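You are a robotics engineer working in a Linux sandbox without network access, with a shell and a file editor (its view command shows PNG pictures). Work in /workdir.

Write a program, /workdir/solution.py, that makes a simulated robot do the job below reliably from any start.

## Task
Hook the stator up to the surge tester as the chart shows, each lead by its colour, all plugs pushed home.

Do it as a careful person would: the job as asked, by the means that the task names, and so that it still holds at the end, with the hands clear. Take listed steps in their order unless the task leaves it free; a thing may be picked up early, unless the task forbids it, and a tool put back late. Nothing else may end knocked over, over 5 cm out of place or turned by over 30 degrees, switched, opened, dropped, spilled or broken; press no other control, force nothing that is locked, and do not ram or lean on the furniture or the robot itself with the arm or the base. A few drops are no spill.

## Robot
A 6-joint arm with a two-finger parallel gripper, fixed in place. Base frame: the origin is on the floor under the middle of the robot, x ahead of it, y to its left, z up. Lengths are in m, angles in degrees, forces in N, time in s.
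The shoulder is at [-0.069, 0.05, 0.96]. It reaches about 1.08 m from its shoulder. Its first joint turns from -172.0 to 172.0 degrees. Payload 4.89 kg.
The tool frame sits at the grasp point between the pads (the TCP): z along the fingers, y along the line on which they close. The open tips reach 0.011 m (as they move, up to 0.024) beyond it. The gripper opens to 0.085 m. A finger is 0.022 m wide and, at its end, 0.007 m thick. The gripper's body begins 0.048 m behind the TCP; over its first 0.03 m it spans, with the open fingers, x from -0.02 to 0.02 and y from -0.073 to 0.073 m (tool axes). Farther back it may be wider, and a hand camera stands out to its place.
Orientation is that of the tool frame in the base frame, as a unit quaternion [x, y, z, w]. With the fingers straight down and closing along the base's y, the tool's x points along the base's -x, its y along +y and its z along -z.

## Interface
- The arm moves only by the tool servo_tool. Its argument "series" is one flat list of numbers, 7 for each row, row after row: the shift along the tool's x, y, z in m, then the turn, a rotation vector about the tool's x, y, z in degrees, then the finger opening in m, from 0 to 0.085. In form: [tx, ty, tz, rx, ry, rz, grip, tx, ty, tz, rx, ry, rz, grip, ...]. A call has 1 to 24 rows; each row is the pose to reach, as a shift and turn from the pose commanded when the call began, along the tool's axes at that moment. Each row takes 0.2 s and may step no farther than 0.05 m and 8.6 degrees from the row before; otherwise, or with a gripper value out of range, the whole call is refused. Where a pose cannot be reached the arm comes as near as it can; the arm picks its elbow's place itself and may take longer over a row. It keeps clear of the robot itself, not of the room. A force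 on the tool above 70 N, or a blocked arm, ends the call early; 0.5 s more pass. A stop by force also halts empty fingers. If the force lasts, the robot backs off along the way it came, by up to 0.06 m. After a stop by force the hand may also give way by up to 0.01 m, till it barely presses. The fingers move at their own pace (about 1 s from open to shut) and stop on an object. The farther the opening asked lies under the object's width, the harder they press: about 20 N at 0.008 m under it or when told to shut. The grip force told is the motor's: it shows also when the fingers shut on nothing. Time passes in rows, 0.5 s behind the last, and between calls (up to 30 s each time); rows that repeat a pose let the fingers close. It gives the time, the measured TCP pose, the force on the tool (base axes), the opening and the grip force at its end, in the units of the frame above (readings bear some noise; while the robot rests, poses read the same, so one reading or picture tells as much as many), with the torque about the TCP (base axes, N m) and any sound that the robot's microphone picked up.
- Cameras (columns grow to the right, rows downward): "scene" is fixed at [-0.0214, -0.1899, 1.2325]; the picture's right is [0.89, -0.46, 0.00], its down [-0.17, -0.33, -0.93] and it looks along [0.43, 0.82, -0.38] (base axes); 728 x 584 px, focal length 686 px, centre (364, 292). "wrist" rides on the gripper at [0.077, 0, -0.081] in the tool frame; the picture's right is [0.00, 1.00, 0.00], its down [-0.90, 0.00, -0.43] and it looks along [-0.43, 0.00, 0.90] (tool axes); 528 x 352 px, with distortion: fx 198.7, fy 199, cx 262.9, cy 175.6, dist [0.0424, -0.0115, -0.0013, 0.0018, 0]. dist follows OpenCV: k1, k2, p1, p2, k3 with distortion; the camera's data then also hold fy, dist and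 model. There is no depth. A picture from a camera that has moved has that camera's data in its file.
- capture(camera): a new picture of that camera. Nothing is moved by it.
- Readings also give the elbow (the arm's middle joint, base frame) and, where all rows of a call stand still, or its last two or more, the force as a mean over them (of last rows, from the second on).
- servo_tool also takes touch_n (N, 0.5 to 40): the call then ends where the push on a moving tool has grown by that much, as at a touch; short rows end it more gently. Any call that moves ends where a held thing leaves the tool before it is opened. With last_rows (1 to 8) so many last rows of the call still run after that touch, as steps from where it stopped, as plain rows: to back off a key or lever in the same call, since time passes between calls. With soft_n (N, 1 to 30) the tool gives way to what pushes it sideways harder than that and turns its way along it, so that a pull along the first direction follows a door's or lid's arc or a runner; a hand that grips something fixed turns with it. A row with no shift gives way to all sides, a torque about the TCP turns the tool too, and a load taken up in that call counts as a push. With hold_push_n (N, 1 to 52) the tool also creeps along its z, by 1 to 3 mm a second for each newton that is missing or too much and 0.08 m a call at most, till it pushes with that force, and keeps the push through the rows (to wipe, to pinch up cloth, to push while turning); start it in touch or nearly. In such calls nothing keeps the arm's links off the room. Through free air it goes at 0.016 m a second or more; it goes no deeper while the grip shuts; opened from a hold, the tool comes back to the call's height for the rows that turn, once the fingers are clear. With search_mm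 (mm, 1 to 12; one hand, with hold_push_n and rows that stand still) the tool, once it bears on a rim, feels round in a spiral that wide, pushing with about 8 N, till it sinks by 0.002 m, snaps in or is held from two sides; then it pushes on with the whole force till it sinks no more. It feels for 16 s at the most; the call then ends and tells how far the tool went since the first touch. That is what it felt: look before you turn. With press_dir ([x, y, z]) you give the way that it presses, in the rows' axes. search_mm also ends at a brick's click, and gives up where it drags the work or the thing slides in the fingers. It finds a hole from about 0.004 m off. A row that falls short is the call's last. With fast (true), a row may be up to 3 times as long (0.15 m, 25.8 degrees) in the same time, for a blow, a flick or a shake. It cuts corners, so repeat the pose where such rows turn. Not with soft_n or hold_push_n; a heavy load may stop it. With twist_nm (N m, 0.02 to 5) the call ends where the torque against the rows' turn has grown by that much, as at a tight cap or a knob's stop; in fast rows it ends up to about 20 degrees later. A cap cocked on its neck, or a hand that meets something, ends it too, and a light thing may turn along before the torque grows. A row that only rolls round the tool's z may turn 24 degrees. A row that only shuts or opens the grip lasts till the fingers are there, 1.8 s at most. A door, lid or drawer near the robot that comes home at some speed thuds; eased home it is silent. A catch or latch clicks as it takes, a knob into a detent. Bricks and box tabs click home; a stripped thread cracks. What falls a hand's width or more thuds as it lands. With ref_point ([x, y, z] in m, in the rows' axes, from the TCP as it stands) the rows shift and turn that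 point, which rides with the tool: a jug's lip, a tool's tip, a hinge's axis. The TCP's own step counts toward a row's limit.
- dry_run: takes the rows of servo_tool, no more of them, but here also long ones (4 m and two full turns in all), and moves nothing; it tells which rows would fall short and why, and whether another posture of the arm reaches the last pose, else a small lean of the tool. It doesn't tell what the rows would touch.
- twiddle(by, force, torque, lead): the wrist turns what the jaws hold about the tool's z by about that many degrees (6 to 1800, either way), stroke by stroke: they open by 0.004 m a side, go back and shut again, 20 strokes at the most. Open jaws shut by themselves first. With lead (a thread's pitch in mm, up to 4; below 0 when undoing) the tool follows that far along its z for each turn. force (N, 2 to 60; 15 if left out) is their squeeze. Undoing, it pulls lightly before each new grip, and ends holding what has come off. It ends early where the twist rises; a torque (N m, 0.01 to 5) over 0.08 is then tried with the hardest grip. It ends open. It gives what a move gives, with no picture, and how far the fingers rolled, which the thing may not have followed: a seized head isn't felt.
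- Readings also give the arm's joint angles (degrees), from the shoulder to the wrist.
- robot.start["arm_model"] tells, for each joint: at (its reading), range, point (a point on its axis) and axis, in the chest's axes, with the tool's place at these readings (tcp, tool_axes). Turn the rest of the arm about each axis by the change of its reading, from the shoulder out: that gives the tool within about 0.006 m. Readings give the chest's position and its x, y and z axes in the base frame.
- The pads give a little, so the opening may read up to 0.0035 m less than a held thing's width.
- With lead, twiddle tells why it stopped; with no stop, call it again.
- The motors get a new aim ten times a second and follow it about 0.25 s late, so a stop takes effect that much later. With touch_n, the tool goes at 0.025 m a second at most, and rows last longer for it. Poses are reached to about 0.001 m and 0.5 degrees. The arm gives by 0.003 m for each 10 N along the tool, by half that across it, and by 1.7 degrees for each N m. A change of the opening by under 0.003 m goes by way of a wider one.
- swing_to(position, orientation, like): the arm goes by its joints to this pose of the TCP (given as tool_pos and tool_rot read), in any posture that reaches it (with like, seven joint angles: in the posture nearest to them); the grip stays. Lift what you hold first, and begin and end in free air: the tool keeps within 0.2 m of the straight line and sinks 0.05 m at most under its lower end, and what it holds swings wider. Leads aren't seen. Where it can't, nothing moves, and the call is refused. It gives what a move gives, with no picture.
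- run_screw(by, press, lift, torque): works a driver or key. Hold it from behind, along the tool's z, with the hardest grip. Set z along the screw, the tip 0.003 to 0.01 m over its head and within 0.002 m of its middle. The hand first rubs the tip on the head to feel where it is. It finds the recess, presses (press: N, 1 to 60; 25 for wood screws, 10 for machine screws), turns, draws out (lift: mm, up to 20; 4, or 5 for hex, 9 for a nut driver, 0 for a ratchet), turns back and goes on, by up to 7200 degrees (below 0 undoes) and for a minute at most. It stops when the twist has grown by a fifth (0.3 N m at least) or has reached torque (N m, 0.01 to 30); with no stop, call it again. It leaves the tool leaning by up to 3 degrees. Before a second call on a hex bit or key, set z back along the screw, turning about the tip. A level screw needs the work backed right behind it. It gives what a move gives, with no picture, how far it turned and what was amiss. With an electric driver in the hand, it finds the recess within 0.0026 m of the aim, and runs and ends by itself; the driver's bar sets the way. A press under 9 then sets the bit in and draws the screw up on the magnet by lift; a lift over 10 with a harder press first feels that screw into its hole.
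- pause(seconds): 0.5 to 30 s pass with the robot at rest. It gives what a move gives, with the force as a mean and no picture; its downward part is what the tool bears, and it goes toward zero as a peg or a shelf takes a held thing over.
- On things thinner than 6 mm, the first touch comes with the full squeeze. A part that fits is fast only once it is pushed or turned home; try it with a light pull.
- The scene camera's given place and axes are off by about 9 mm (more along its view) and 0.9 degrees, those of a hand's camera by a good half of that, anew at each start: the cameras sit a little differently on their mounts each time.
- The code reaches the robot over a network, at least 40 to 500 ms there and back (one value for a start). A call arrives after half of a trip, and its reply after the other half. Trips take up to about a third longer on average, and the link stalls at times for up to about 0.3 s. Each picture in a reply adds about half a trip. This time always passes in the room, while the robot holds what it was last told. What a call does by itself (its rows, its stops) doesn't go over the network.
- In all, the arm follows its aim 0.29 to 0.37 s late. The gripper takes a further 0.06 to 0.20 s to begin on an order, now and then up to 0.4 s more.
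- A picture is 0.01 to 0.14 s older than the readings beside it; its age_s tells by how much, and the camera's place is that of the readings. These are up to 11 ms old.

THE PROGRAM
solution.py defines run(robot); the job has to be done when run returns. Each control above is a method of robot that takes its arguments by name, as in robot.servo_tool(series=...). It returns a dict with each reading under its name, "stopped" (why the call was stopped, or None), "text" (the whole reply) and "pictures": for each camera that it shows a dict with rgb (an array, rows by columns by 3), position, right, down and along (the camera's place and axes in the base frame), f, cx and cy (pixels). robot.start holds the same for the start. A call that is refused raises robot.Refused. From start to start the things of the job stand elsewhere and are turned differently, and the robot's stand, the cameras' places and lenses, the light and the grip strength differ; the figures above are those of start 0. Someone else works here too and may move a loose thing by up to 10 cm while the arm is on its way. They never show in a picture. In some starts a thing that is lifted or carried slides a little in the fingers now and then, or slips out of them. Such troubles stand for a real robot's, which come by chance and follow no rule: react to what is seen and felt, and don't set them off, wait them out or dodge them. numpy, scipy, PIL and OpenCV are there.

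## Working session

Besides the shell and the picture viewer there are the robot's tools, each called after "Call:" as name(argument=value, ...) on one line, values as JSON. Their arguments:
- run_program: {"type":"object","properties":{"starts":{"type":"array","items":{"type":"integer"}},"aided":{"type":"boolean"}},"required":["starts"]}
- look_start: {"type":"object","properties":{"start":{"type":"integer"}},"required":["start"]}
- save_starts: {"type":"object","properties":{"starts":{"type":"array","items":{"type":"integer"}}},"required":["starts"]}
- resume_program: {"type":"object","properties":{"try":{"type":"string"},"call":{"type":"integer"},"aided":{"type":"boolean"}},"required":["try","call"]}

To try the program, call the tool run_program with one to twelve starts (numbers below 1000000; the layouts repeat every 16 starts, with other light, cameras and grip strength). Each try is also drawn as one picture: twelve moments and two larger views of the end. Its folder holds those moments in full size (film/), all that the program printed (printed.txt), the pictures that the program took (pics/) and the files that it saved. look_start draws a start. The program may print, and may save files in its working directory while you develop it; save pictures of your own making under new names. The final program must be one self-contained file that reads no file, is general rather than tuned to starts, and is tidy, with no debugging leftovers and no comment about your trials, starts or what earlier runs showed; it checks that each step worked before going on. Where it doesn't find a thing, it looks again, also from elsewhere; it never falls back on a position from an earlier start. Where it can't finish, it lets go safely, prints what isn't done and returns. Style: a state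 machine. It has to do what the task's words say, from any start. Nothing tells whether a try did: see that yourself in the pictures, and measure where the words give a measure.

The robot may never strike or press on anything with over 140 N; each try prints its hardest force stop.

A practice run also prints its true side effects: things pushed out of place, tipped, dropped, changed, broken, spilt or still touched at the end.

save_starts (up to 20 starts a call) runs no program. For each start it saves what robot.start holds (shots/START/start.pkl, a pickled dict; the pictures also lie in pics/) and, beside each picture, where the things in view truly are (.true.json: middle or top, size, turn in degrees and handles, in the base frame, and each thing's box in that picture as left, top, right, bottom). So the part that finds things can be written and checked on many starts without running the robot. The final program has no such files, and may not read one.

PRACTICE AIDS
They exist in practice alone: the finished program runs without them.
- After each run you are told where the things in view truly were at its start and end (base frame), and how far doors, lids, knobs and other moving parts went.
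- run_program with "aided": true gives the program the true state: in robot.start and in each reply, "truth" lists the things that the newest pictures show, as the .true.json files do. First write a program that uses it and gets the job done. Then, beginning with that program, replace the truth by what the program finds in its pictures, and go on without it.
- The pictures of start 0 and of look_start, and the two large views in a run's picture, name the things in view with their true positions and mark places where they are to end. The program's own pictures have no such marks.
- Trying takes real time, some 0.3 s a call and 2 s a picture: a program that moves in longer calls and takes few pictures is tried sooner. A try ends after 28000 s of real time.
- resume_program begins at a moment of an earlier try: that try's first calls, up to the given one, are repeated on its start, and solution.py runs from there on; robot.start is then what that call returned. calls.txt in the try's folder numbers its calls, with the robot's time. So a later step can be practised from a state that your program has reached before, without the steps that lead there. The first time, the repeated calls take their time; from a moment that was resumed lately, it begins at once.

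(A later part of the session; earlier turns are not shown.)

```bash
cd /workdir && wc -l src/*.py dev/*.py && cat src/p1_base.py
```

```text
   210 src/p1_base.py
   196 src/p2_panel.py
   312 src/p3_leads.py
   156 src/p4_arm.py
   197 src/p5_plan.py
   404 src/p6_job.py
    29 dev/ba0.py
    50 dev/ba1.py
    40 dev/base.py
     9 dev/cam.py
    57 dev/data.py
    11 dev/e1.py
    14 dev/e2.py
    24 dev/e3.py
    30 dev/e4.py
    26 dev/hooks.py
    46 dev/log.py
    13 dev/mont.py
    21 dev/t_area.py
    28 dev/t_det.py
    17 dev/t_det2.py
    19 dev/t_dims.py
    27 dev/t_dims2.py
  1936 total
"""Hook the stator up to the surge tester: five leads, ten plugs."""
from collections import Counter

import cv2
import numpy as np
from scipy import ndimage
from scipy.optimize import least_squares, linear_sum_assignment
from scipy.spatial.transform import Rotation

# Lengths are in metres, angles in radians, forces in newtons.
BENCH_Z = 0.74
SOCKET_HEIGHT, SOCKET_PITCH, RING_RADIUS, HOLE_RADIUS = 0.04, 0.04, 0.008, 0.0022
PANEL_WIDTH = 0.22
BODY_HALF, BODY_RADIUS, PIN_LENGTH, BOOT_LENGTH = 0.0134, 0.0065, 0.013, 0.0102
CABLE_RADIUS, LEAD_LENGTH = 0.0024, 0.47
COLOURS = ("red", "yellow", "green", "blue", "black")
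HUES = {"red": (-3, 20), "yellow": (42, 22), "green": (115, 40), "blue": (215, 30)}
CAMERA_MOUNT = np.array([0.0768, 0.0, -0.0814])
UP = np.array([0.0, 0.0, 1.0])
rad = np.radians


def heading(yaw):
    return np.array([np.cos(yaw), np.sin(yaw), 0.0])


def left_of(yaw):
    return np.array([-np.sin(yaw), np.cos(yaw), 0.0])


def wrap(angle):
    return (angle + np.pi) % (2 * np.pi) - np.pi


def at_height(point, z):
    return np.array([point[0], point[1], z])


def turn(rotvec):
    return Rotation.from_rotvec(rotvec).as_matrix()


def turn_between(start, end):
    """The rotation vector, in the axes of `start`, that takes it to `end`."""
    return Rotation.from_matrix(start.T @ end).as_rotvec()


def hand_axes(yaw, tilt, roll=0.0):
    """Fingers down, tips ahead by `tilt` along `yaw`, camera behind; `roll` leans the hand to the right."""
    ahead = heading(yaw)
    z = np.sin(tilt) * ahead - np.cos(tilt) * UP
    x = -np.cos(tilt) * ahead - np.sin(tilt) * UP
    return turn(ahead * roll) @ np.column_stack([x, np.cross(z, x), z])


def disc(radius):
    return cv2.getStructuringElement(cv2.MORPH_ELLIPSE, (2 * radius + 1, 2 * radius + 1))


# ---------------------------------------------------------------- the hand's shape

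def tip_reach(opening):
    """How far the finger tips lie beyond the TCP."""
    return np.sqrt(0.0575 ** 2 - (opening / 2 - 0.0057) ** 2) - 0.033


def hand_parts(opening):
    """Convex parts of the fingers and the palm: (outline in the tool's y and z, half width in x)."""
    pad, tip = opening / 2, tip_reach(opening)
    swing = rad(32.7) - np.arcsin((pad - 0.0057) / 0.0575)
    knuckle_y, knuckle_z = 0.0306 + 0.0318 * np.cos(swing), -0.0835 + 0.0318 * np.sin(swing)
    side = [
        ([(pad, tip), (pad + 0.008, tip), (pad + 0.008, tip - 0.038), (pad, tip - 0.038)], 0.011),
        ([(pad + 0.006, tip - 0.005), (pad + 0.013, tip - 0.008), (pad + 0.015, tip - 0.04),
          (pad + 0.003, tip - 0.04)], 0.009),
        ([(pad + 0.002, tip - 0.039), (pad + 0.014, tip - 0.038), (pad + 0.032, tip - 0.048),
          (pad + 0.028, tip - 0.058), (pad + 0.002, tip - 0.05)], 0.0145),
        ([(pad + 0.031, tip - 0.047), (knuckle_y + 0.007, knuckle_z), (knuckle_y, knuckle_z - 0.007),
          (pad + 0.019, tip - 0.052)], 0.0145),
        ([(pad + 0.001, tip - 0.043), (pad + 0.013, tip - 0.039), (0.021, -0.08), (0.007, -0.074)], 0.0195),
        ([(knuckle_y, knuckle_z + 0.005), (knuckle_y, knuckle_z - 0.007), (0.03, -0.091), (0.03, -0.075)], 0.014),
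    ]
    parts = [(np.array(outline) * (sign, 1), half) for outline, half in side for sign in (1, -1)]
    palm = np.array([(-0.02, -0.047), (0.02, -0.047), (0.038, -0.064), (0.038, -0.1), (-0.038, -0.1), (-0.038, -0.064)])
    return parts + [(palm, 0.017)]


def prism_points(outline, half, spacing=0.008):
    """Points along the edges of an outline drawn out to either side in x."""
    rim = np.vstack([np.linspace(a, b, int(np.linalg.norm(b - a) / spacing) + 1, endpoint=False)
                     for a, b in zip(outline, np.roll(outline, -1, 0))])
    return np.vstack([np.column_stack([np.full(len(rim), x), rim]) for x in (-half, 0.0, half)])


def hand_points(opening):
    """Points on the whole hand with its camera and its side box, in the tool frame."""
    points = [prism_points(*part) for part in hand_parts(opening)]
    around = np.linspace(0, 2 * np.pi, 16, endpoint=False)
    for z in np.arange(-0.092, -0.24, -0.02):
        points.append(np.column_stack([0.04 * np.cos(around), 0.04 * np.sin(around), np.full(16, z)]))
    cube = np.array([(x, y, z) for x in (-1, 0, 1) for y in (-1, 0, 1) for z in (-1, 0, 1)])
    points.append(cube * (0.012, 0.02, 0.021) + (-0.046, 0, -0.099))
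    points.append(cube * (0.02, 0.018, 0.02) + (0.084, 0, -0.095))
    return np.vstack(points)


# ---------------------------------------------------------------- pictures

class View:
    """A picture and its camera. `mount` corrects the camera's told place: a shift and a turn in its own axes."""

    def __init__(self, picture, mount=None, tool=None, opening=None):
        self.rgb = np.asarray(picture["rgb"], np.float32)
        u, _, vt = np.linalg.svd(np.column_stack([picture["right"], picture["down"], picture["along"]]))
        self.told_axes, self.told_place = u @ vt, np.array(picture["position"], float)
        self.focal = np.array([picture["f"], picture.get("fy", picture["f"])], float)
        self.centre = np.array([picture["cx"], picture["cy"]], float)
        self.dist = np.array(picture.get("dist", np.zeros(5)), float)
        self.size = np.array(self.rgb.shape[1::-1])
        self.tool, self.opening = tool, opening
        self.set_mount(np.zeros(6) if mount is None else mount)

    def set_mount(self, mount):
        self.place = self.told_place + self.told_axes @ mount[:3]
        self.axes = self.told_axes @ turn(mount[3:])

    def project(self, points):
        """Pixels of points; what lies behind or far beside the camera lands outside the picture."""
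        local = (points - self.place) @ self.axes
        depth = np.maximum(local[..., 2], 1e-4)
        x, y = local[..., 0] / depth, local[..., 1] / depth
        k1, k2, p1, p2 = self.dist[:4]
        r2 = np.minimum(x * x + y * y, 3.2)
        scale = 1 + k1 * r2 + k2 * r2 * r2
        x, y = np.clip(x, -6, 6), np.clip(y, -6, 6)
        bent = np.stack([x * scale + 2 * p1 * x * y + p2 * (r2 + 2 * x * x),
                         y * scale + 2 * p2 * x * y + p1 * (r2 + 2 * y * y)], -1)
        return bent * self.focal + self.centre

    def rays(self, pixels):
        plain = (np.asarray(pixels, float).reshape(-1, 1, 2) - self.centre) / self.focal
        plain = cv2.undistortPoints(plain, np.eye(3), self.dist).reshape(-1, 2)
        return np.column_stack([plain, np.ones(len(plain))]) @ self.axes.T

    def on_level(self, pixels, z):
        """Where the rays through these pixels meet the height z."""
        rays = self.rays(pixels)
        return self.place + rays * ((z - self.place[2]) / np.minimum(rays[:, 2:], -1e-3))

    def sample(self, image, points, outside=0.0):
        """An image of this view's size, read at a grid of points in space."""
        pixels = self.project(points).astype(np.float32)
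        return cv2.remap(image, pixels[..., 0], pixels[..., 1], cv2.INTER_LINEAR,
                         borderMode=cv2.BORDER_CONSTANT, borderValue=outside)

    def hand_mask(self, margin=3):
        """The pixels that the hand may cover."""
        mask = np.zeros(self.rgb.shape[:2], np.uint8)
        if self.tool is not None:
            axes, tcp = self.tool
            for part in hand_parts(self.opening):
                pixels = self.project(prism_points(*part) @ axes.T + tcp)
                cv2.fillConvexPoly(mask, cv2.convexHull(np.round(pixels * 16).astype(np.int32)), 1, shift=4)
        return cv2.dilate(mask, disc(margin)) > 0


def tint(rgb, ground):
    """Hue (degrees) and strength of a colour's departure from the ground's colour, whatever the brightness."""
    ratio = (rgb + 6) / (ground + 6)
    red, green, blue = np.moveaxis(ratio / ratio.sum(-1, keepdims=True), -1, 0)
    x, y = red - (green + blue) / 2, (green - blue) * 0.866
    return np.degrees(np.arctan2(y, x)), np.hypot(x, y)


def hue_masks(rgb, ground, least):
    """Per lead colour, the pixels that have its hue at least so strongly."""
    hue, strength = tint(rgb, ground)
    return {colour: (strength > least) & (np.abs((hue - middle + 180) % 360 - 180) < spread)
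            for colour, (middle, spread) in HUES.items()}


def find_work_area(views):
    """Middle of the coloured leads on the bench and the yaw that faces across them, or None."""
    strands = []
    for view in views:
        ground = cv2.medianBlur(view.rgb.astype(np.uint8), 31).astype(np.float32)
        bluish = ground[..., 2] > 0.97 * ground[..., 1]
        for colour, mask in hue_masks(view.rgb, ground, 0.07).items():
            mask = (mask & bluish & (view.rgb.max(2) > 35)).astype(np.uint8)
            count, labels = cv2.connectedComponents(cv2.dilate(mask, disc(4)))
            for label in range(1, count):
                rows, columns = np.nonzero((labels == label) & (mask > 0))
                if len(rows) < 40:
                    continue
                points = view.on_level(np.column_stack([columns, rows]), BENCH_Z)[:, :2]
                along = np.linalg.svd(points - points.mean(0), full_matrices=False)[2][0]
                offsets = (points - points.mean(0)) @ along
                middle, length = points.mean(0) + along * (offsets.max() + offsets.min()) / 2, np.ptp(offsets)
                if 0.15 < length < 1.4 * LEAD_LENGTH and 0.25 < np.linalg.norm(middle) < 1.05:
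                    strands.append((colour, middle, np.arctan2(along[1], along[0]), length))
    groups = [[s for s in strands if np.linalg.norm(s[1] - middle) < 0.25 and abs(np.sin(s[2] - angle)) < 0.45]
              for _, middle, angle, _ in strands]
    groups = [group for group in groups if len({s[0] for s in group}) >= 3]
    if not groups:
        return None
    group = max(groups, key=lambda g: sum(s[3] ** 2 for s in g))
    weights = np.array([s[3] ** 3 for s in group])
    middle = at_height(np.average([s[1] for s in group], 0, weights), BENCH_Z)
    yaw = np.angle(np.sum(weights * np.exp(2j * np.array([s[2] for s in group])))) / 2 + np.pi / 2
    return middle, wrap(yaw if heading(yaw) @ middle > 0 else yaw + np.pi)
```

```bash
cd /workdir && cat src/p2_panel.py
```

```text
# ---------------------------------------------------------------- the two socket panels

PATCH_STEP = 0.0005
LABEL_RISE = 0.0205


def ring_pattern(shades, step, blur):
    """A socket's look from the front; `shades` are those of the face, the ring and the hole."""
    fine = np.arange(-64, 65) * 0.00025
    radius = np.hypot(*np.meshgrid(fine, fine))
    pattern = np.select([radius < HOLE_RADIUS, radius < RING_RADIUS], shades[:0:-1], shades[0]).astype(np.float32)
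    pattern = cv2.GaussianBlur(pattern, (0, 0), blur / 0.00025)
    half, stride = int(0.0112 / step), round(step / 0.00025)
    picks = 64 + stride * np.arange(-half, half + 1)
    return pattern[np.ix_(picks, picks)]


def peak_offset(before, at, after):
    return 0.5 * (before - after) / min(before - 2 * at + after, -1e-9)


class Panel:
    """The front of a box with a row of five sockets. `pose`: the middle socket, the yaw into it, the row's slope."""

    def __init__(self, name, shades, depth, height, tower=None):
        self.name, self.shades = name, shades
        self.blocks = [(0.0, depth, PANEL_WIDTH / 2, height)] + ([tower] if tower else [])
        self.pose, self.labels = None, None

    @property
    def yaw(self):
        return self.pose[3]

    def point(self, right, rise=0.0, pose=None):
        """Points on the face, to the right of the middle socket and above it."""
        pose = self.pose if pose is None else pose
        right, rise = np.asarray(right, float)[..., None], np.asarray(rise, float)[..., None]
        return pose[:3] - right * left_of(pose[3]) + (rise + right * pose[4]) * UP

    def socket(self, index):
        return self.point((index - 2) * SOCKET_PITCH)

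    def distance(self, points):
        """How far points are from the box and from what stands on it."""
        ahead, aside = (points - self.pose[:3]) @ heading(self.yaw), (points - self.pose[:3]) @ left_of(self.yaw)
        height = points[..., 2] - self.pose[2] + SOCKET_HEIGHT
        distances = []
        for front, back, half_width, top in self.blocks:
            beyond = np.stack([np.maximum(front - ahead, ahead - back), np.abs(aside) - half_width, height - top])
            distances.append(np.linalg.norm(np.maximum(beyond, 0), axis=0) + np.minimum(beyond.max(0), 0))
        return np.min(distances, 0)

    def outlines(self):
        """Points on the edges of the box and of what stands on it."""
        ahead = heading(self.yaw)
        return [np.array([self.point(right, height - SOCKET_HEIGHT) + depth * ahead
                          for right in np.linspace(-half_width, half_width, 5)
                          for depth in np.linspace(front, back, 5) for height in np.linspace(0, top, 3)])
                for front, back, half_width, top in self.blocks]

    def marks(self, step, blur):
        """What can be told apart on the face, as (right, rise, pattern): the rings and, once seen, the labels."""
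        rights = (np.arange(5) - 2) * SOCKET_PITCH
        ring = ring_pattern(self.shades, step, blur)
        marks = [(right, 0.0, ring) for right in rights]
        stride = round(step / PATCH_STEP)
        for right, label in zip(rights, self.labels or ()):
            smooth = cv2.GaussianBlur(label, (0, 0), 0.5 * stride)
            rows, columns = (size // 2 % stride for size in label.shape)
            marks.append((right, LABEL_RISE, smooth[rows::stride, columns::stride]))
        return marks

    def patch(self, view, image, right, rise, half_size, outside=0.0):
        """A piece of the face as seen from the front, row 0 at the top."""
        rows, columns = np.mgrid[-half_size[0]:half_size[0] + 1, -half_size[1]:half_size[1] + 1] * PATCH_STEP
        return view.sample(image, self.point(right + columns, rise - rows), outside)

    def sight(self, view, window):
        """The marks that show in this view within `window` of their places, as (view, right, rise, pixel)."""
        to_face = self.pose[:3] - view.place
        if to_face @ heading(self.yaw) < 0.35 * np.linalg.norm(to_face):
            return []
        grey = view.rgb.mean(2)
        hidden = view.hand_mask(2).astype(np.float32)
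        margin, sightings = int(window / PATCH_STEP), []
        for right, rise, pattern in self.marks(PATCH_STEP, 0.75 * np.linalg.norm(to_face) / view.focal[0]):
            half_size = np.array(pattern.shape) // 2 + margin
            scores = cv2.matchTemplate(self.patch(view, grey, right, rise, half_size), pattern, cv2.TM_CCOEFF_NORMED)
            _, best, _, (column, row) = cv2.minMaxLoc(scores)
            if best < 0.84 or min(row, column) == 0 or max(row, column) == 2 * margin:
                continue
            seen_right = right + (column - margin + peak_offset(*scores[row, column - 1:column + 2])) * PATCH_STEP
            seen_rise = rise - (row - margin + peak_offset(*scores[row - 1:row + 2, column])) * PATCH_STEP
            if self.patch(view, hidden, seen_right, seen_rise, np.array(pattern.shape) // 2 - 4, 1.0).mean() < 0.02:
                sightings.append((view, right, rise, view.project(self.point(seen_right, seen_rise))))
        return sightings

    def misses(self, sightings, pose):
        """Pixels between where the marks were seen and where this pose puts them."""
        return np.array([view.project(self.point(right, rise, pose)) - pixel
                         for view, right, rise, pixel in sightings]).ravel()

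    def search(self, view, around, yaw):
        """Look for the panel all over the bench near `around`; sets the pose and tells whether it was found."""
        step = 0.0015
        ahead, right = np.meshgrid(np.arange(-0.2, 0.25, step), np.arange(-0.5, 0.5, step), indexing="ij")
        level = at_height(around, BENCH_Z + SOCKET_HEIGHT)
        grid = level + ahead[..., None] * heading(yaw) - right[..., None] * left_of(yaw)
        grey = view.rgb.mean(2)
        marks = self.marks(step, 0.0013)
        maps = {}
        for _, rise, pattern in marks:
            if id(pattern) not in maps:
                maps[id(pattern)] = ndimage.maximum_filter(match_upright(view, grey, grid, rise, pattern, step), 3)
        turns = rad(np.arange(-50, 50.1, 1.0))[:, None]
        best = (0.0, None)
        for anchor, _, pattern in marks:
            rows, columns = strongest_peaks(maps[id(pattern)], 30)
            score = 0.0
            for offset, _, other in marks:
                places = np.broadcast_arrays(rows + (offset - anchor) * np.sin(turns) / step,
                                             columns + (offset - anchor) * np.cos(turns) / step)
                score = score + np.maximum(ndimage.map_coordinates(maps[id(other)], places, order=1) - 0.45, 0)
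            which, peak = np.unravel_index(np.argmax(score), score.shape)
            if score[which, peak] > best[0]:
                facing = yaw + turns[which, 0]
                middle = grid[rows[peak], columns[peak]] + anchor * left_of(facing)
                best = (score[which, peak], np.r_[middle, facing, 0.0])
        if best[0] < 1.0:
            return False
        before, self.pose = self.pose, best[1]
        sightings = self.sight(view, 0.008)
        if len(sightings) < 5 or not self.fit(sightings, (0.02, 0.02, 0.002, 0.2, 0.005)):
            self.pose = before
            return False
        return True

    def fit(self, sightings, spread):
        """Move the pose, by about `spread` at most, to agree with the sightings; tells whether they then do."""
        result = least_squares(lambda change: np.r_[self.misses(sightings, self.pose + change * spread) / 0.25, change],
                               np.zeros(5), loss="soft_l1")
        pose = self.pose + result.x * spread
        if np.median(np.abs(self.misses(sightings, pose))) > 0.5:
            return False
        self.pose = pose
        return True

    def learn_labels(self, view):
        grey = view.rgb.mean(2)
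        self.labels = [self.patch(view, grey, (index - 2) * SOCKET_PITCH, LABEL_RISE, (18, 39)) for index in range(5)]


def match_upright(view, grey, grid, rise, pattern, step):
    """Correlation of the picture with a pattern that stands upright `rise` above each point of a level grid."""
    centred = (pattern - pattern.mean()).astype(np.float32)
    flat = np.ones((1, pattern.shape[1]), np.float32)
    total = squares = product = 0.0
    for row, weights in enumerate(centred):
        layer = view.sample(grey, grid + (rise + (len(pattern) // 2 - row) * step) * UP)
        total = total + cv2.filter2D(layer, -1, flat)
        squares = squares + cv2.filter2D(layer * layer, -1, flat)
        product = product + cv2.filter2D(layer, -1, weights[None])
    variation = np.maximum(squares - total ** 2 / pattern.size, 0) + 9.0 * pattern.size
    return product / np.sqrt(variation * np.sum(centred ** 2))


def strongest_peaks(scores, count):
    labels, found = ndimage.label(scores == ndimage.maximum_filter(scores, 9))
    rows, columns = np.round(ndimage.center_of_mass(labels > 0, labels, range(1, found + 1))).astype(int).T
    order = np.argsort(-scores[rows, columns])[:count]
    return rows[order], columns[order]


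def calibrate(panels, sightings, mount):
    """Fit the hand camera's mount and the panels' poses to all sightings; returns the mount and the typical miss."""
    views = {sighting[0] for seen in sightings for sighting in seen}
    mount_spread = np.repeat([0.005, 0.01], 3)

    def misses(values):
        for view in views:
            view.set_mount(values[:6])
        return np.concatenate([panel.misses(seen, pose)
                               for panel, seen, pose in zip(panels, sightings, values[6:].reshape(-1, 5))])

    def residuals(values):
        poses = values[6:].reshape(-1, 5)
        return np.r_[misses(values) / 0.25, values[:6] / mount_spread,
                     (poses[:, 2] - BENCH_Z - SOCKET_HEIGHT) / 0.001, poses[:, 4] / 0.005]

    start = np.concatenate([mount] + [panel.pose for panel in panels])
    values = least_squares(residuals, start, x_scale=0.001, loss="soft_l1").x
    for panel, pose in zip(panels, values[6:].reshape(-1, 5)):
        panel.pose = pose
    return values[:6], np.median(np.abs(misses(values)))
```

```bash
cd /workdir && cat src/p3_leads.py
```

```text
# ---------------------------------------------------------------- leads and plugs in pictures

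FULL_TINT = {"red": 0.4, "yellow": 0.28, "green": 0.16, "blue": 0.2}
REST_Z = BENCH_Z + BODY_RADIUS
MAP_STEP = 0.001


def cylinder_points(back, front, back_radius, front_radius):
    """The two rims of a piece of a plug whose axis is x."""
    around = np.linspace(0, 2 * np.pi, 16, endpoint=False)
    return np.vstack([np.column_stack([np.full(16, x), radius * np.cos(around), radius * np.sin(around)])
                      for x, radius in ((back, back_radius), (front, front_radius))])


PLUG_BODY = cylinder_points(-BODY_HALF, BODY_HALF, 0.0062, 0.0062)
PLUG_BOOT = cylinder_points(-BODY_HALF - BOOT_LENGTH, -BODY_HALF, 0.003, 0.0043)
PLUG_PIN = cylinder_points(BODY_HALF, BODY_HALF + PIN_LENGTH, 0.0022, 0.0022)
PLUG_TAIL = cylinder_points(-0.04, -BODY_HALF - BOOT_LENGTH, 0.004, 0.003)


class Plug:
    """The middle of a plug's body, and the yaw and the upward pitch of its pin."""

    def __init__(self, colour, place, yaw, pitch=0.0):
        self.colour, self.place, self.yaw, self.pitch = colour, np.array(place, float), yaw, pitch
        self.axis = np.cos(pitch) * heading(yaw) + np.sin(pitch) * UP
        self.cable = None

    def carry(self, points):
        side = left_of(self.yaw)
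        return points @ np.array([self.axis, side, np.cross(self.axis, side)]) + self.place

    def along(self, distance):
        return self.place + distance * self.axis


def inside_outline(pixels, corners):
    """How many pixels deep each pixel lies in the convex hull of some corners."""
    hull = corners[cv2.convexHull(corners.astype(np.float32), returnPoints=False)[:, 0]]
    edges = np.roll(hull, -1, 0) - hull
    normals = np.column_stack([-edges[:, 1], edges[:, 0]]) / np.maximum(np.hypot(*edges.T), 1e-9)[:, None]
    return (pixels @ normals.T - np.sum(hull * normals, 1)).min(1)


class LeadView:
    """A view with, for each colour, the share of each pixel that a lead of that colour covers."""

    def __init__(self, view, panels, hand_margin=2):
        self.view = view
        self.boxes = np.zeros(view.rgb.shape[:2], np.uint8)
        for panel in panels:
            for corners in panel.outlines():
                pixels = view.project(corners[(corners - view.place) @ view.axes[:, 2] > 0.01])
                if len(pixels):
                    cv2.fillConvexPoly(self.boxes, cv2.convexHull(np.round(pixels).astype(np.int32)), 1)
        self.boxes = cv2.dilate(self.boxes, disc(1)) > 0
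        self.hand = view.hand_mask(hand_margin)
        self.open = ~(self.boxes | self.hand)
        rgb = cv2.GaussianBlur(view.rgb, (0, 0), 0.6)
        ground = self._bench_colour(rgb)
        hue, strength = tint(rgb, ground)
        bright_enough = np.clip((rgb.max(2) - 12) / 12, 0, 1)
        self.cover = {}
        for colour, (middle, spread) in HUES.items():
            off = np.abs((hue - middle + 180) % 360 - 180)
            share = np.clip((strength - 0.02) / (FULL_TINT[colour] - 0.02), 0, 1)
            self.cover[colour] = (share * np.clip((spread + 5 - off) / 10, 0, 1) * bright_enough).astype(np.float32)
        coloured = cv2.dilate((np.max(list(self.cover.values()), 0) > 0.45).astype(np.uint8), disc(1)) > 0
        blue = rgb[..., 2]
        undecided = np.indices(blue.shape).sum(0) % 2 * 255
        reach = int(0.026 * view.focal[0] / max(view.place[2] - BENCH_Z, 0.1))
        local = cv2.medianBlur(np.where(self.open & ~coloured, blue, undecided).astype(np.uint8), 2 * reach + 1)
        warmth = np.clip(strength * np.cos(rad(hue - 15)), -0.1, 0.06)
        darkness = 1 - blue / np.maximum(local, 1) + 3 * warmth
        self.cover["black"] = (np.clip((darkness - 0.1) / 0.5, 0, 1) * ~coloured).astype(np.float32)

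    def _bench_colour(self, rgb):
        """The commonest colour among the open pixels that look steeply down."""
        rows, columns = np.nonzero(self.open[::4, ::4])
        rays = self.view.rays(np.column_stack([columns, rows]) * 4)
        steep = np.argsort(rays[:, 2] / np.linalg.norm(rays, axis=1))[:len(rays) * 2 // 3]
        colours = rgb[rows[steep] * 4, columns[steep] * 4]
        bluish = colours[:, 2] > 0.93 * colours[:, 1]
        strength = tint(colours, np.median(colours[bluish] if bluish.any() else colours, 0))[1]
        return np.median(colours[strength <= np.median(strength)], 0)

    def others(self, colour):
        return np.max([cover for name, cover in self.cover.items() if name != colour], 0)


class BenchMap:
    """The leads on the bench around a place, seen from above; each spot from the view that sees it most steeply."""

    def __init__(self, lead_views, middle, half_size):
        count = int(half_size / MAP_STEP)
        self.views = lead_views
        self.corner = at_height(middle, BENCH_Z + 0.005) - (count * MAP_STEP, count * MAP_STEP, 0)
        cells = np.indices((2 * count + 1,) * 2).transpose(1, 2, 0) * MAP_STEP
        grid = self.corner + np.dstack([cells, np.zeros(cells.shape[:2])])
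        steepest = np.full(grid.shape[:2], 0.45)
        self.cover = {colour: np.zeros(grid.shape[:2], np.float32) for colour in COLOURS}
        for seen in lead_views:
            pixels = seen.view.project(grid).astype(np.float32)
            to_camera = seen.view.place - grid
            steepness = to_camera[..., 2] / np.linalg.norm(to_camera, axis=2)
            better = (cv2.remap(seen.open.astype(np.float32), pixels, None, cv2.INTER_LINEAR) > 0.99) & (
                steepness > steepest)
            steepest[better] = steepness[better]
            for colour in COLOURS:
                self.cover[colour][better] = cv2.remap(seen.cover[colour], pixels, None, cv2.INTER_LINEAR)[better]
        self.unseen = (steepest == 0.45).astype(np.float32)

    def read(self, layer, points):
        cells = np.moveaxis((points[..., :2] - self.corner[:2]) / MAP_STEP, -1, 0)
        return ndimage.map_coordinates(layer, cells.reshape(2, -1), order=1).reshape(cells.shape[1:])

    def others(self, colour):
        return np.max([cover for name, cover in self.cover.items() if name != colour], 0)

    def plugs(self, colour):
        """The plugs of this colour that lie in view, each with its cable, the most convincing first."""
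        plugs = []
        for score, guess in self._candidates(colour)[:8]:
            if len(self.cable(guess, 0.06)) < 8:
                continue
            for seen in sorted(self.views, key=lambda seen: np.linalg.norm(seen.view.place - guess.place))[:2]:
                plug, agreement = fit_lying_plug([seen], guess)
                if score + agreement > 1.8 and np.linalg.norm(plug.place - guess.place) < 0.012:
                    plug.cable = self.cable(plug, LEAD_LENGTH - 0.02)
                    plugs.append((score + agreement + 0.002 * len(plug.cable), plug))
                    break
        return [plug for _, plug in sorted(plugs, key=lambda entry: -entry[0])]

    def _candidates(self, colour):
        """Where a body-sized patch of this colour ends a thin line, as (score, plug), the best first."""
        cover = self.cover[colour]
        filled = np.maximum(cover, 0.6 * self.others(colour))
        thick = cv2.filter2D(cover, -1, disc(5) / disc(5).sum())
        peaks = np.argwhere((thick == cv2.dilate(thick, disc(9))) & (thick > 0.55))
        peaks = peaks[np.argsort(-thick[tuple(peaks.T)])[:60]]
        yaws = rad(np.arange(0, 360, 7.5))
        axes = np.array([[heading(yaw), left_of(yaw)] for yaw in yaws])
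        shifts = np.array([(along, aside) for along in np.arange(-12, 13, 2) for aside in (-2, 0, 2)]) * 0.001
        zones = [(filled, 1.0, range(-12, 13, 3), (-4, 0, 4)), (cover, -1.0, range(-14, 15, 4), (-12, 12)),
                 (cover, -0.5, (20, 24, 30, 36), (-5, 0, 5)), (filled, 0.5, (-18, -22, -26, -30, -34), (0,)),
                 (cover, -0.3, (-22, -26), (-7, 7))]
        found = []
        for peak in peaks:
            places = self.corner + np.r_[peak * MAP_STEP, 0] + shifts @ axes
            score = 0.0
            for layer, weight, alongs, asides in zones:
                zone = np.array([(along, aside) for along in alongs for aside in asides]) * 0.001 @ axes
                score = score + weight * self.read(layer, places[:, :, None] + zone[:, None]).mean(2)
            turned, shifted = np.unravel_index(np.argmax(score), score.shape)
            found.append((score[turned, shifted], Plug(colour, at_height(places[turned, shifted], REST_Z), yaws[turned])))
        plugs = []
        for score, plug in sorted(found, key=lambda entry: -entry[0]):
            if score > 0.8 and all(np.linalg.norm(plug.place - other.place) > 0.02 for _, other in plugs):
                plugs.append((score, plug))
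        return plugs

    def cable(self, plug, length):
        """Points 5 mm apart along a plug's cable, from its boot on, as far as it can be followed."""
        cover = self.cover[plug.colour]
        worth = np.maximum(cover, 0.3 * self.others(plug.colour)) - 0.3
        bends = rad(np.array([0, -6, 6, -14, 14, -24, 24]))
        paths = plug.along(-BODY_HALF - BOOT_LENGTH)[None, None]
        yaws, scores = np.array([plug.yaw + np.pi]), np.zeros(1)
        best, best_score = paths[0], 0.0
        for _ in range(int(length / 0.005)):
            yaws = (yaws[:, None] + bends).ravel()
            parents = np.repeat(np.arange(len(paths)), len(bends))
            ends = paths[parents, -1] + 0.005 * np.column_stack([np.cos(yaws), np.sin(yaws), 0 * yaws])
            scores = scores[parents] + self.read(worth, ends) - 0.8 * np.tile(bends, len(paths)) ** 2
            keep = np.argsort(-scores)[:40]
            paths = np.concatenate([paths[parents[keep]], ends[keep, None]], 1)
            yaws, scores = yaws[keep], scores[keep]
            if scores[0] > best_score:
                best, best_score = paths[0], scores[0]
            elif scores[0] < best_score - 1.5:
                break
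        return best


class Outline:
    """The edge of a plug as one view shows it."""

    def __init__(self, seen, plug):
        self.seen, self.view = seen, seen.view
        if plug.colour == "black":
            grey = cv2.GaussianBlur(self.view.rgb.mean(2), (0, 0), 0.6)
            column, row = np.clip(self.view.project(plug.place), 0, self.view.size - 1).astype(int)
            self.image = -grey / (0.6 * np.percentile(grey[max(row - 30, 0):row + 30, max(column - 20, 0):column + 20], 85))
        else:
            self.image = seen.cover[plug.colour]

    def _read(self, image, pixels, outside=0.0):
        return ndimage.map_coordinates(image, np.moveaxis(pixels, -1, 0)[::-1], float, 1, cval=outside)

    def rim(self, plug):
        """Points of the plug, in its own frame, that make its outline here, and the outward direction at each."""
        pieces = (PLUG_BODY, PLUG_BOOT, PLUG_PIN, PLUG_TAIL)
        corners = [self.view.project(plug.carry(piece)) for piece in pieces]
        points, normals = [], []
        for index in (0, 1):
            order = cv2.convexHull(corners[index].astype(np.float32), returnPoints=False)[:, 0]
            for start, end in zip(order, np.roll(order, -1)):
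                edge = corners[index][end] - corners[index][start]
                count = int(np.hypot(*edge) / 1.5) + 1
                shares = (np.arange(count)[:, None] + 0.5) / count
                points.append(pieces[index][start] * (1 - shares) + pieces[index][end] * shares)
                normals.append(np.tile((edge[1], -edge[0], index), (count, 1)))
        points, normals = np.vstack(points), np.vstack(normals)
        owners, normals = normals[:, 2], normals[:, :2] / np.maximum(np.hypot(*normals.T[:2]), 1e-9)[:, None]
        pixels = self.view.project(plug.carry(points))
        shown = self._read(self.seen.hand, pixels + 1.5 * normals, 1.0) < 0.3
        for index, hull in enumerate(corners):
            shown &= (owners == index) | (inside_outline(pixels, hull) < (-0.5 if index < 2 else 0.3))
        return points[shown], normals[shown]

    def slopes(self, plug, points, normals, offsets):
        """How steeply the plug's colour falls off outward, at some offsets from each outline point."""
        pixels = self.view.project(plug.carry(points))[:, None] + normals[:, None] * offsets[:, None]
        step = 0.75 * normals[:, None]
        return self._read(self.image, pixels - step) - self._read(self.image, pixels + step)

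    def edges(self, plug, reach):
        """The outline points whose edge is found within `reach` pixels: points, normals, edge pixels and weights."""
        points, normals = self.rim(plug)
        offsets = np.arange(-reach, reach + 0.01, 0.25)
        slopes = self.slopes(plug, points, normals, offsets)
        best = np.argmax(slopes * (1 - 0.4 * (offsets / reach) ** 2), 1)[:, None]
        peak = np.take_along_axis(slopes, best, 1)
        near = np.maximum(slopes - 0.6 * peak, 0) * (np.abs(offsets - offsets[best]) <= 1.5) + 1e-9
        pixels = self.view.project(plug.carry(points)) + normals * (near @ offsets / near.sum(1))[:, None]
        return points, normals, pixels, np.clip((peak[:, 0] - 0.04) / 0.12, 0, 1)

    def agreement(self, plug):
        """The share of the outline that has an edge on it."""
        points, normals = self.rim(plug)
        if len(points) < 8:
            return 0.0
        slopes = self.slopes(plug, points, normals, np.arange(-3.5, 3.6, 0.5))
        on_it = slopes[:, 5:10].max(1)
        return float(np.mean((on_it > 0.07) & (on_it > 0.75 * slopes.max(1))))


def fit_plug(lead_views, make, spread, starts=()):
    """Fit a plug's outline. `make` builds the plug from some changes, which may be about as large as `spread`.

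    Returns the plug and its agreement with the worst view. `starts` are other changes worth beginning with.
    """
    outlines = [Outline(seen, make(0 * spread)) for seen in lead_views]
    rims = [outline.rim(make(0 * spread)) for outline in outlines]

    def promise(change):
        slopes = [outline.slopes(make(change), *rim, np.array([-0.5, 0.5])) for outline, rim in zip(outlines, rims)]
        return np.sum(np.clip(np.vstack(slopes), 0, 0.25)) * (1 - 0.01 * np.linalg.norm(change / spread))

    change = max([0 * spread, *starts], key=promise) / spread
    for reach in (3.5, 2.5, 2.0):
        found = [outline.edges(make(change * spread), reach) for outline in outlines]

        def residuals(values):
            plug = make(values * spread)
            misses = [weights * np.sum((outline.view.project(plug.carry(points)) - pixels) * normals, 1) / 0.7
                      for outline, (points, normals, pixels, weights) in zip(outlines, found)]
            return np.concatenate(misses + [values])

        change = least_squares(residuals, change, loss="soft_l1", max_nfev=12).x
    plug = make(change * spread)
    return plug, min(outline.agreement(plug) for outline in outlines)


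def fit_lying_plug(lead_views, guess):
    """The pose of a plug on the bench, and how well it agrees with the views. One view cannot tell its height."""
    def make(change):
        place = at_height(guess.carry(change[:3]), REST_Z + change[2])
        return Plug(guess.colour, place, guess.yaw + change[3], change[4])

    spread = np.array([0.01, 0.01, 0.001, 0.3, 0.03] if len(lead_views) > 1 else [0.01, 0.01, 1e-5, 0.3, 1e-4])
    return fit_plug(lead_views, make, spread, [np.array([along, 0, 0, 0, 0]) for along in np.arange(-4, 5) * 0.0015])


class Hold:
    """Where a held plug sits in the hand."""

    def __init__(self, plug, pose):
        self.colour, self.place, self.axis = plug.colour, (plug.place - pose.place) @ pose.axes, plug.axis @ pose.axes

    def plug(self, pose):
        axis = pose.axes @ self.axis
        return Plug(self.colour, pose.carry(self.place), np.arctan2(axis[1], axis[0]), np.arcsin(axis[2]))

    def pose_for(self, place, yaw):
        """The hand's pose that has the plug level at this place and yaw."""
        pose = Pose(place, yaw - np.arcsin(self.axis[1]), np.arctan2(self.axis[2], -self.axis[0]))
        return pose.shifted(-pose.axes @ self.place)

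    def refit(self, seen):
        """The hold as this view shows it, and how well it agrees."""
        pose = Pose.from_axes(seen.view.tool[1], seen.view.tool[0])
        old = self.plug(pose)

        def make(change):
            return Plug(self.colour, old.carry(change[:3]), old.yaw + change[3], old.pitch + change[4])

        starts = [np.array([0, 0, rise, 0, pitch]) for rise in np.arange(-9, 6) * 0.001 for pitch in rad(np.arange(-24, 25, 3))]
        plug, agreement = fit_plug([seen], make, np.array([0.0015, 0.001, 0.0015, 0.02, 0.1]), starts)
        return Hold(plug, pose), agreement
```

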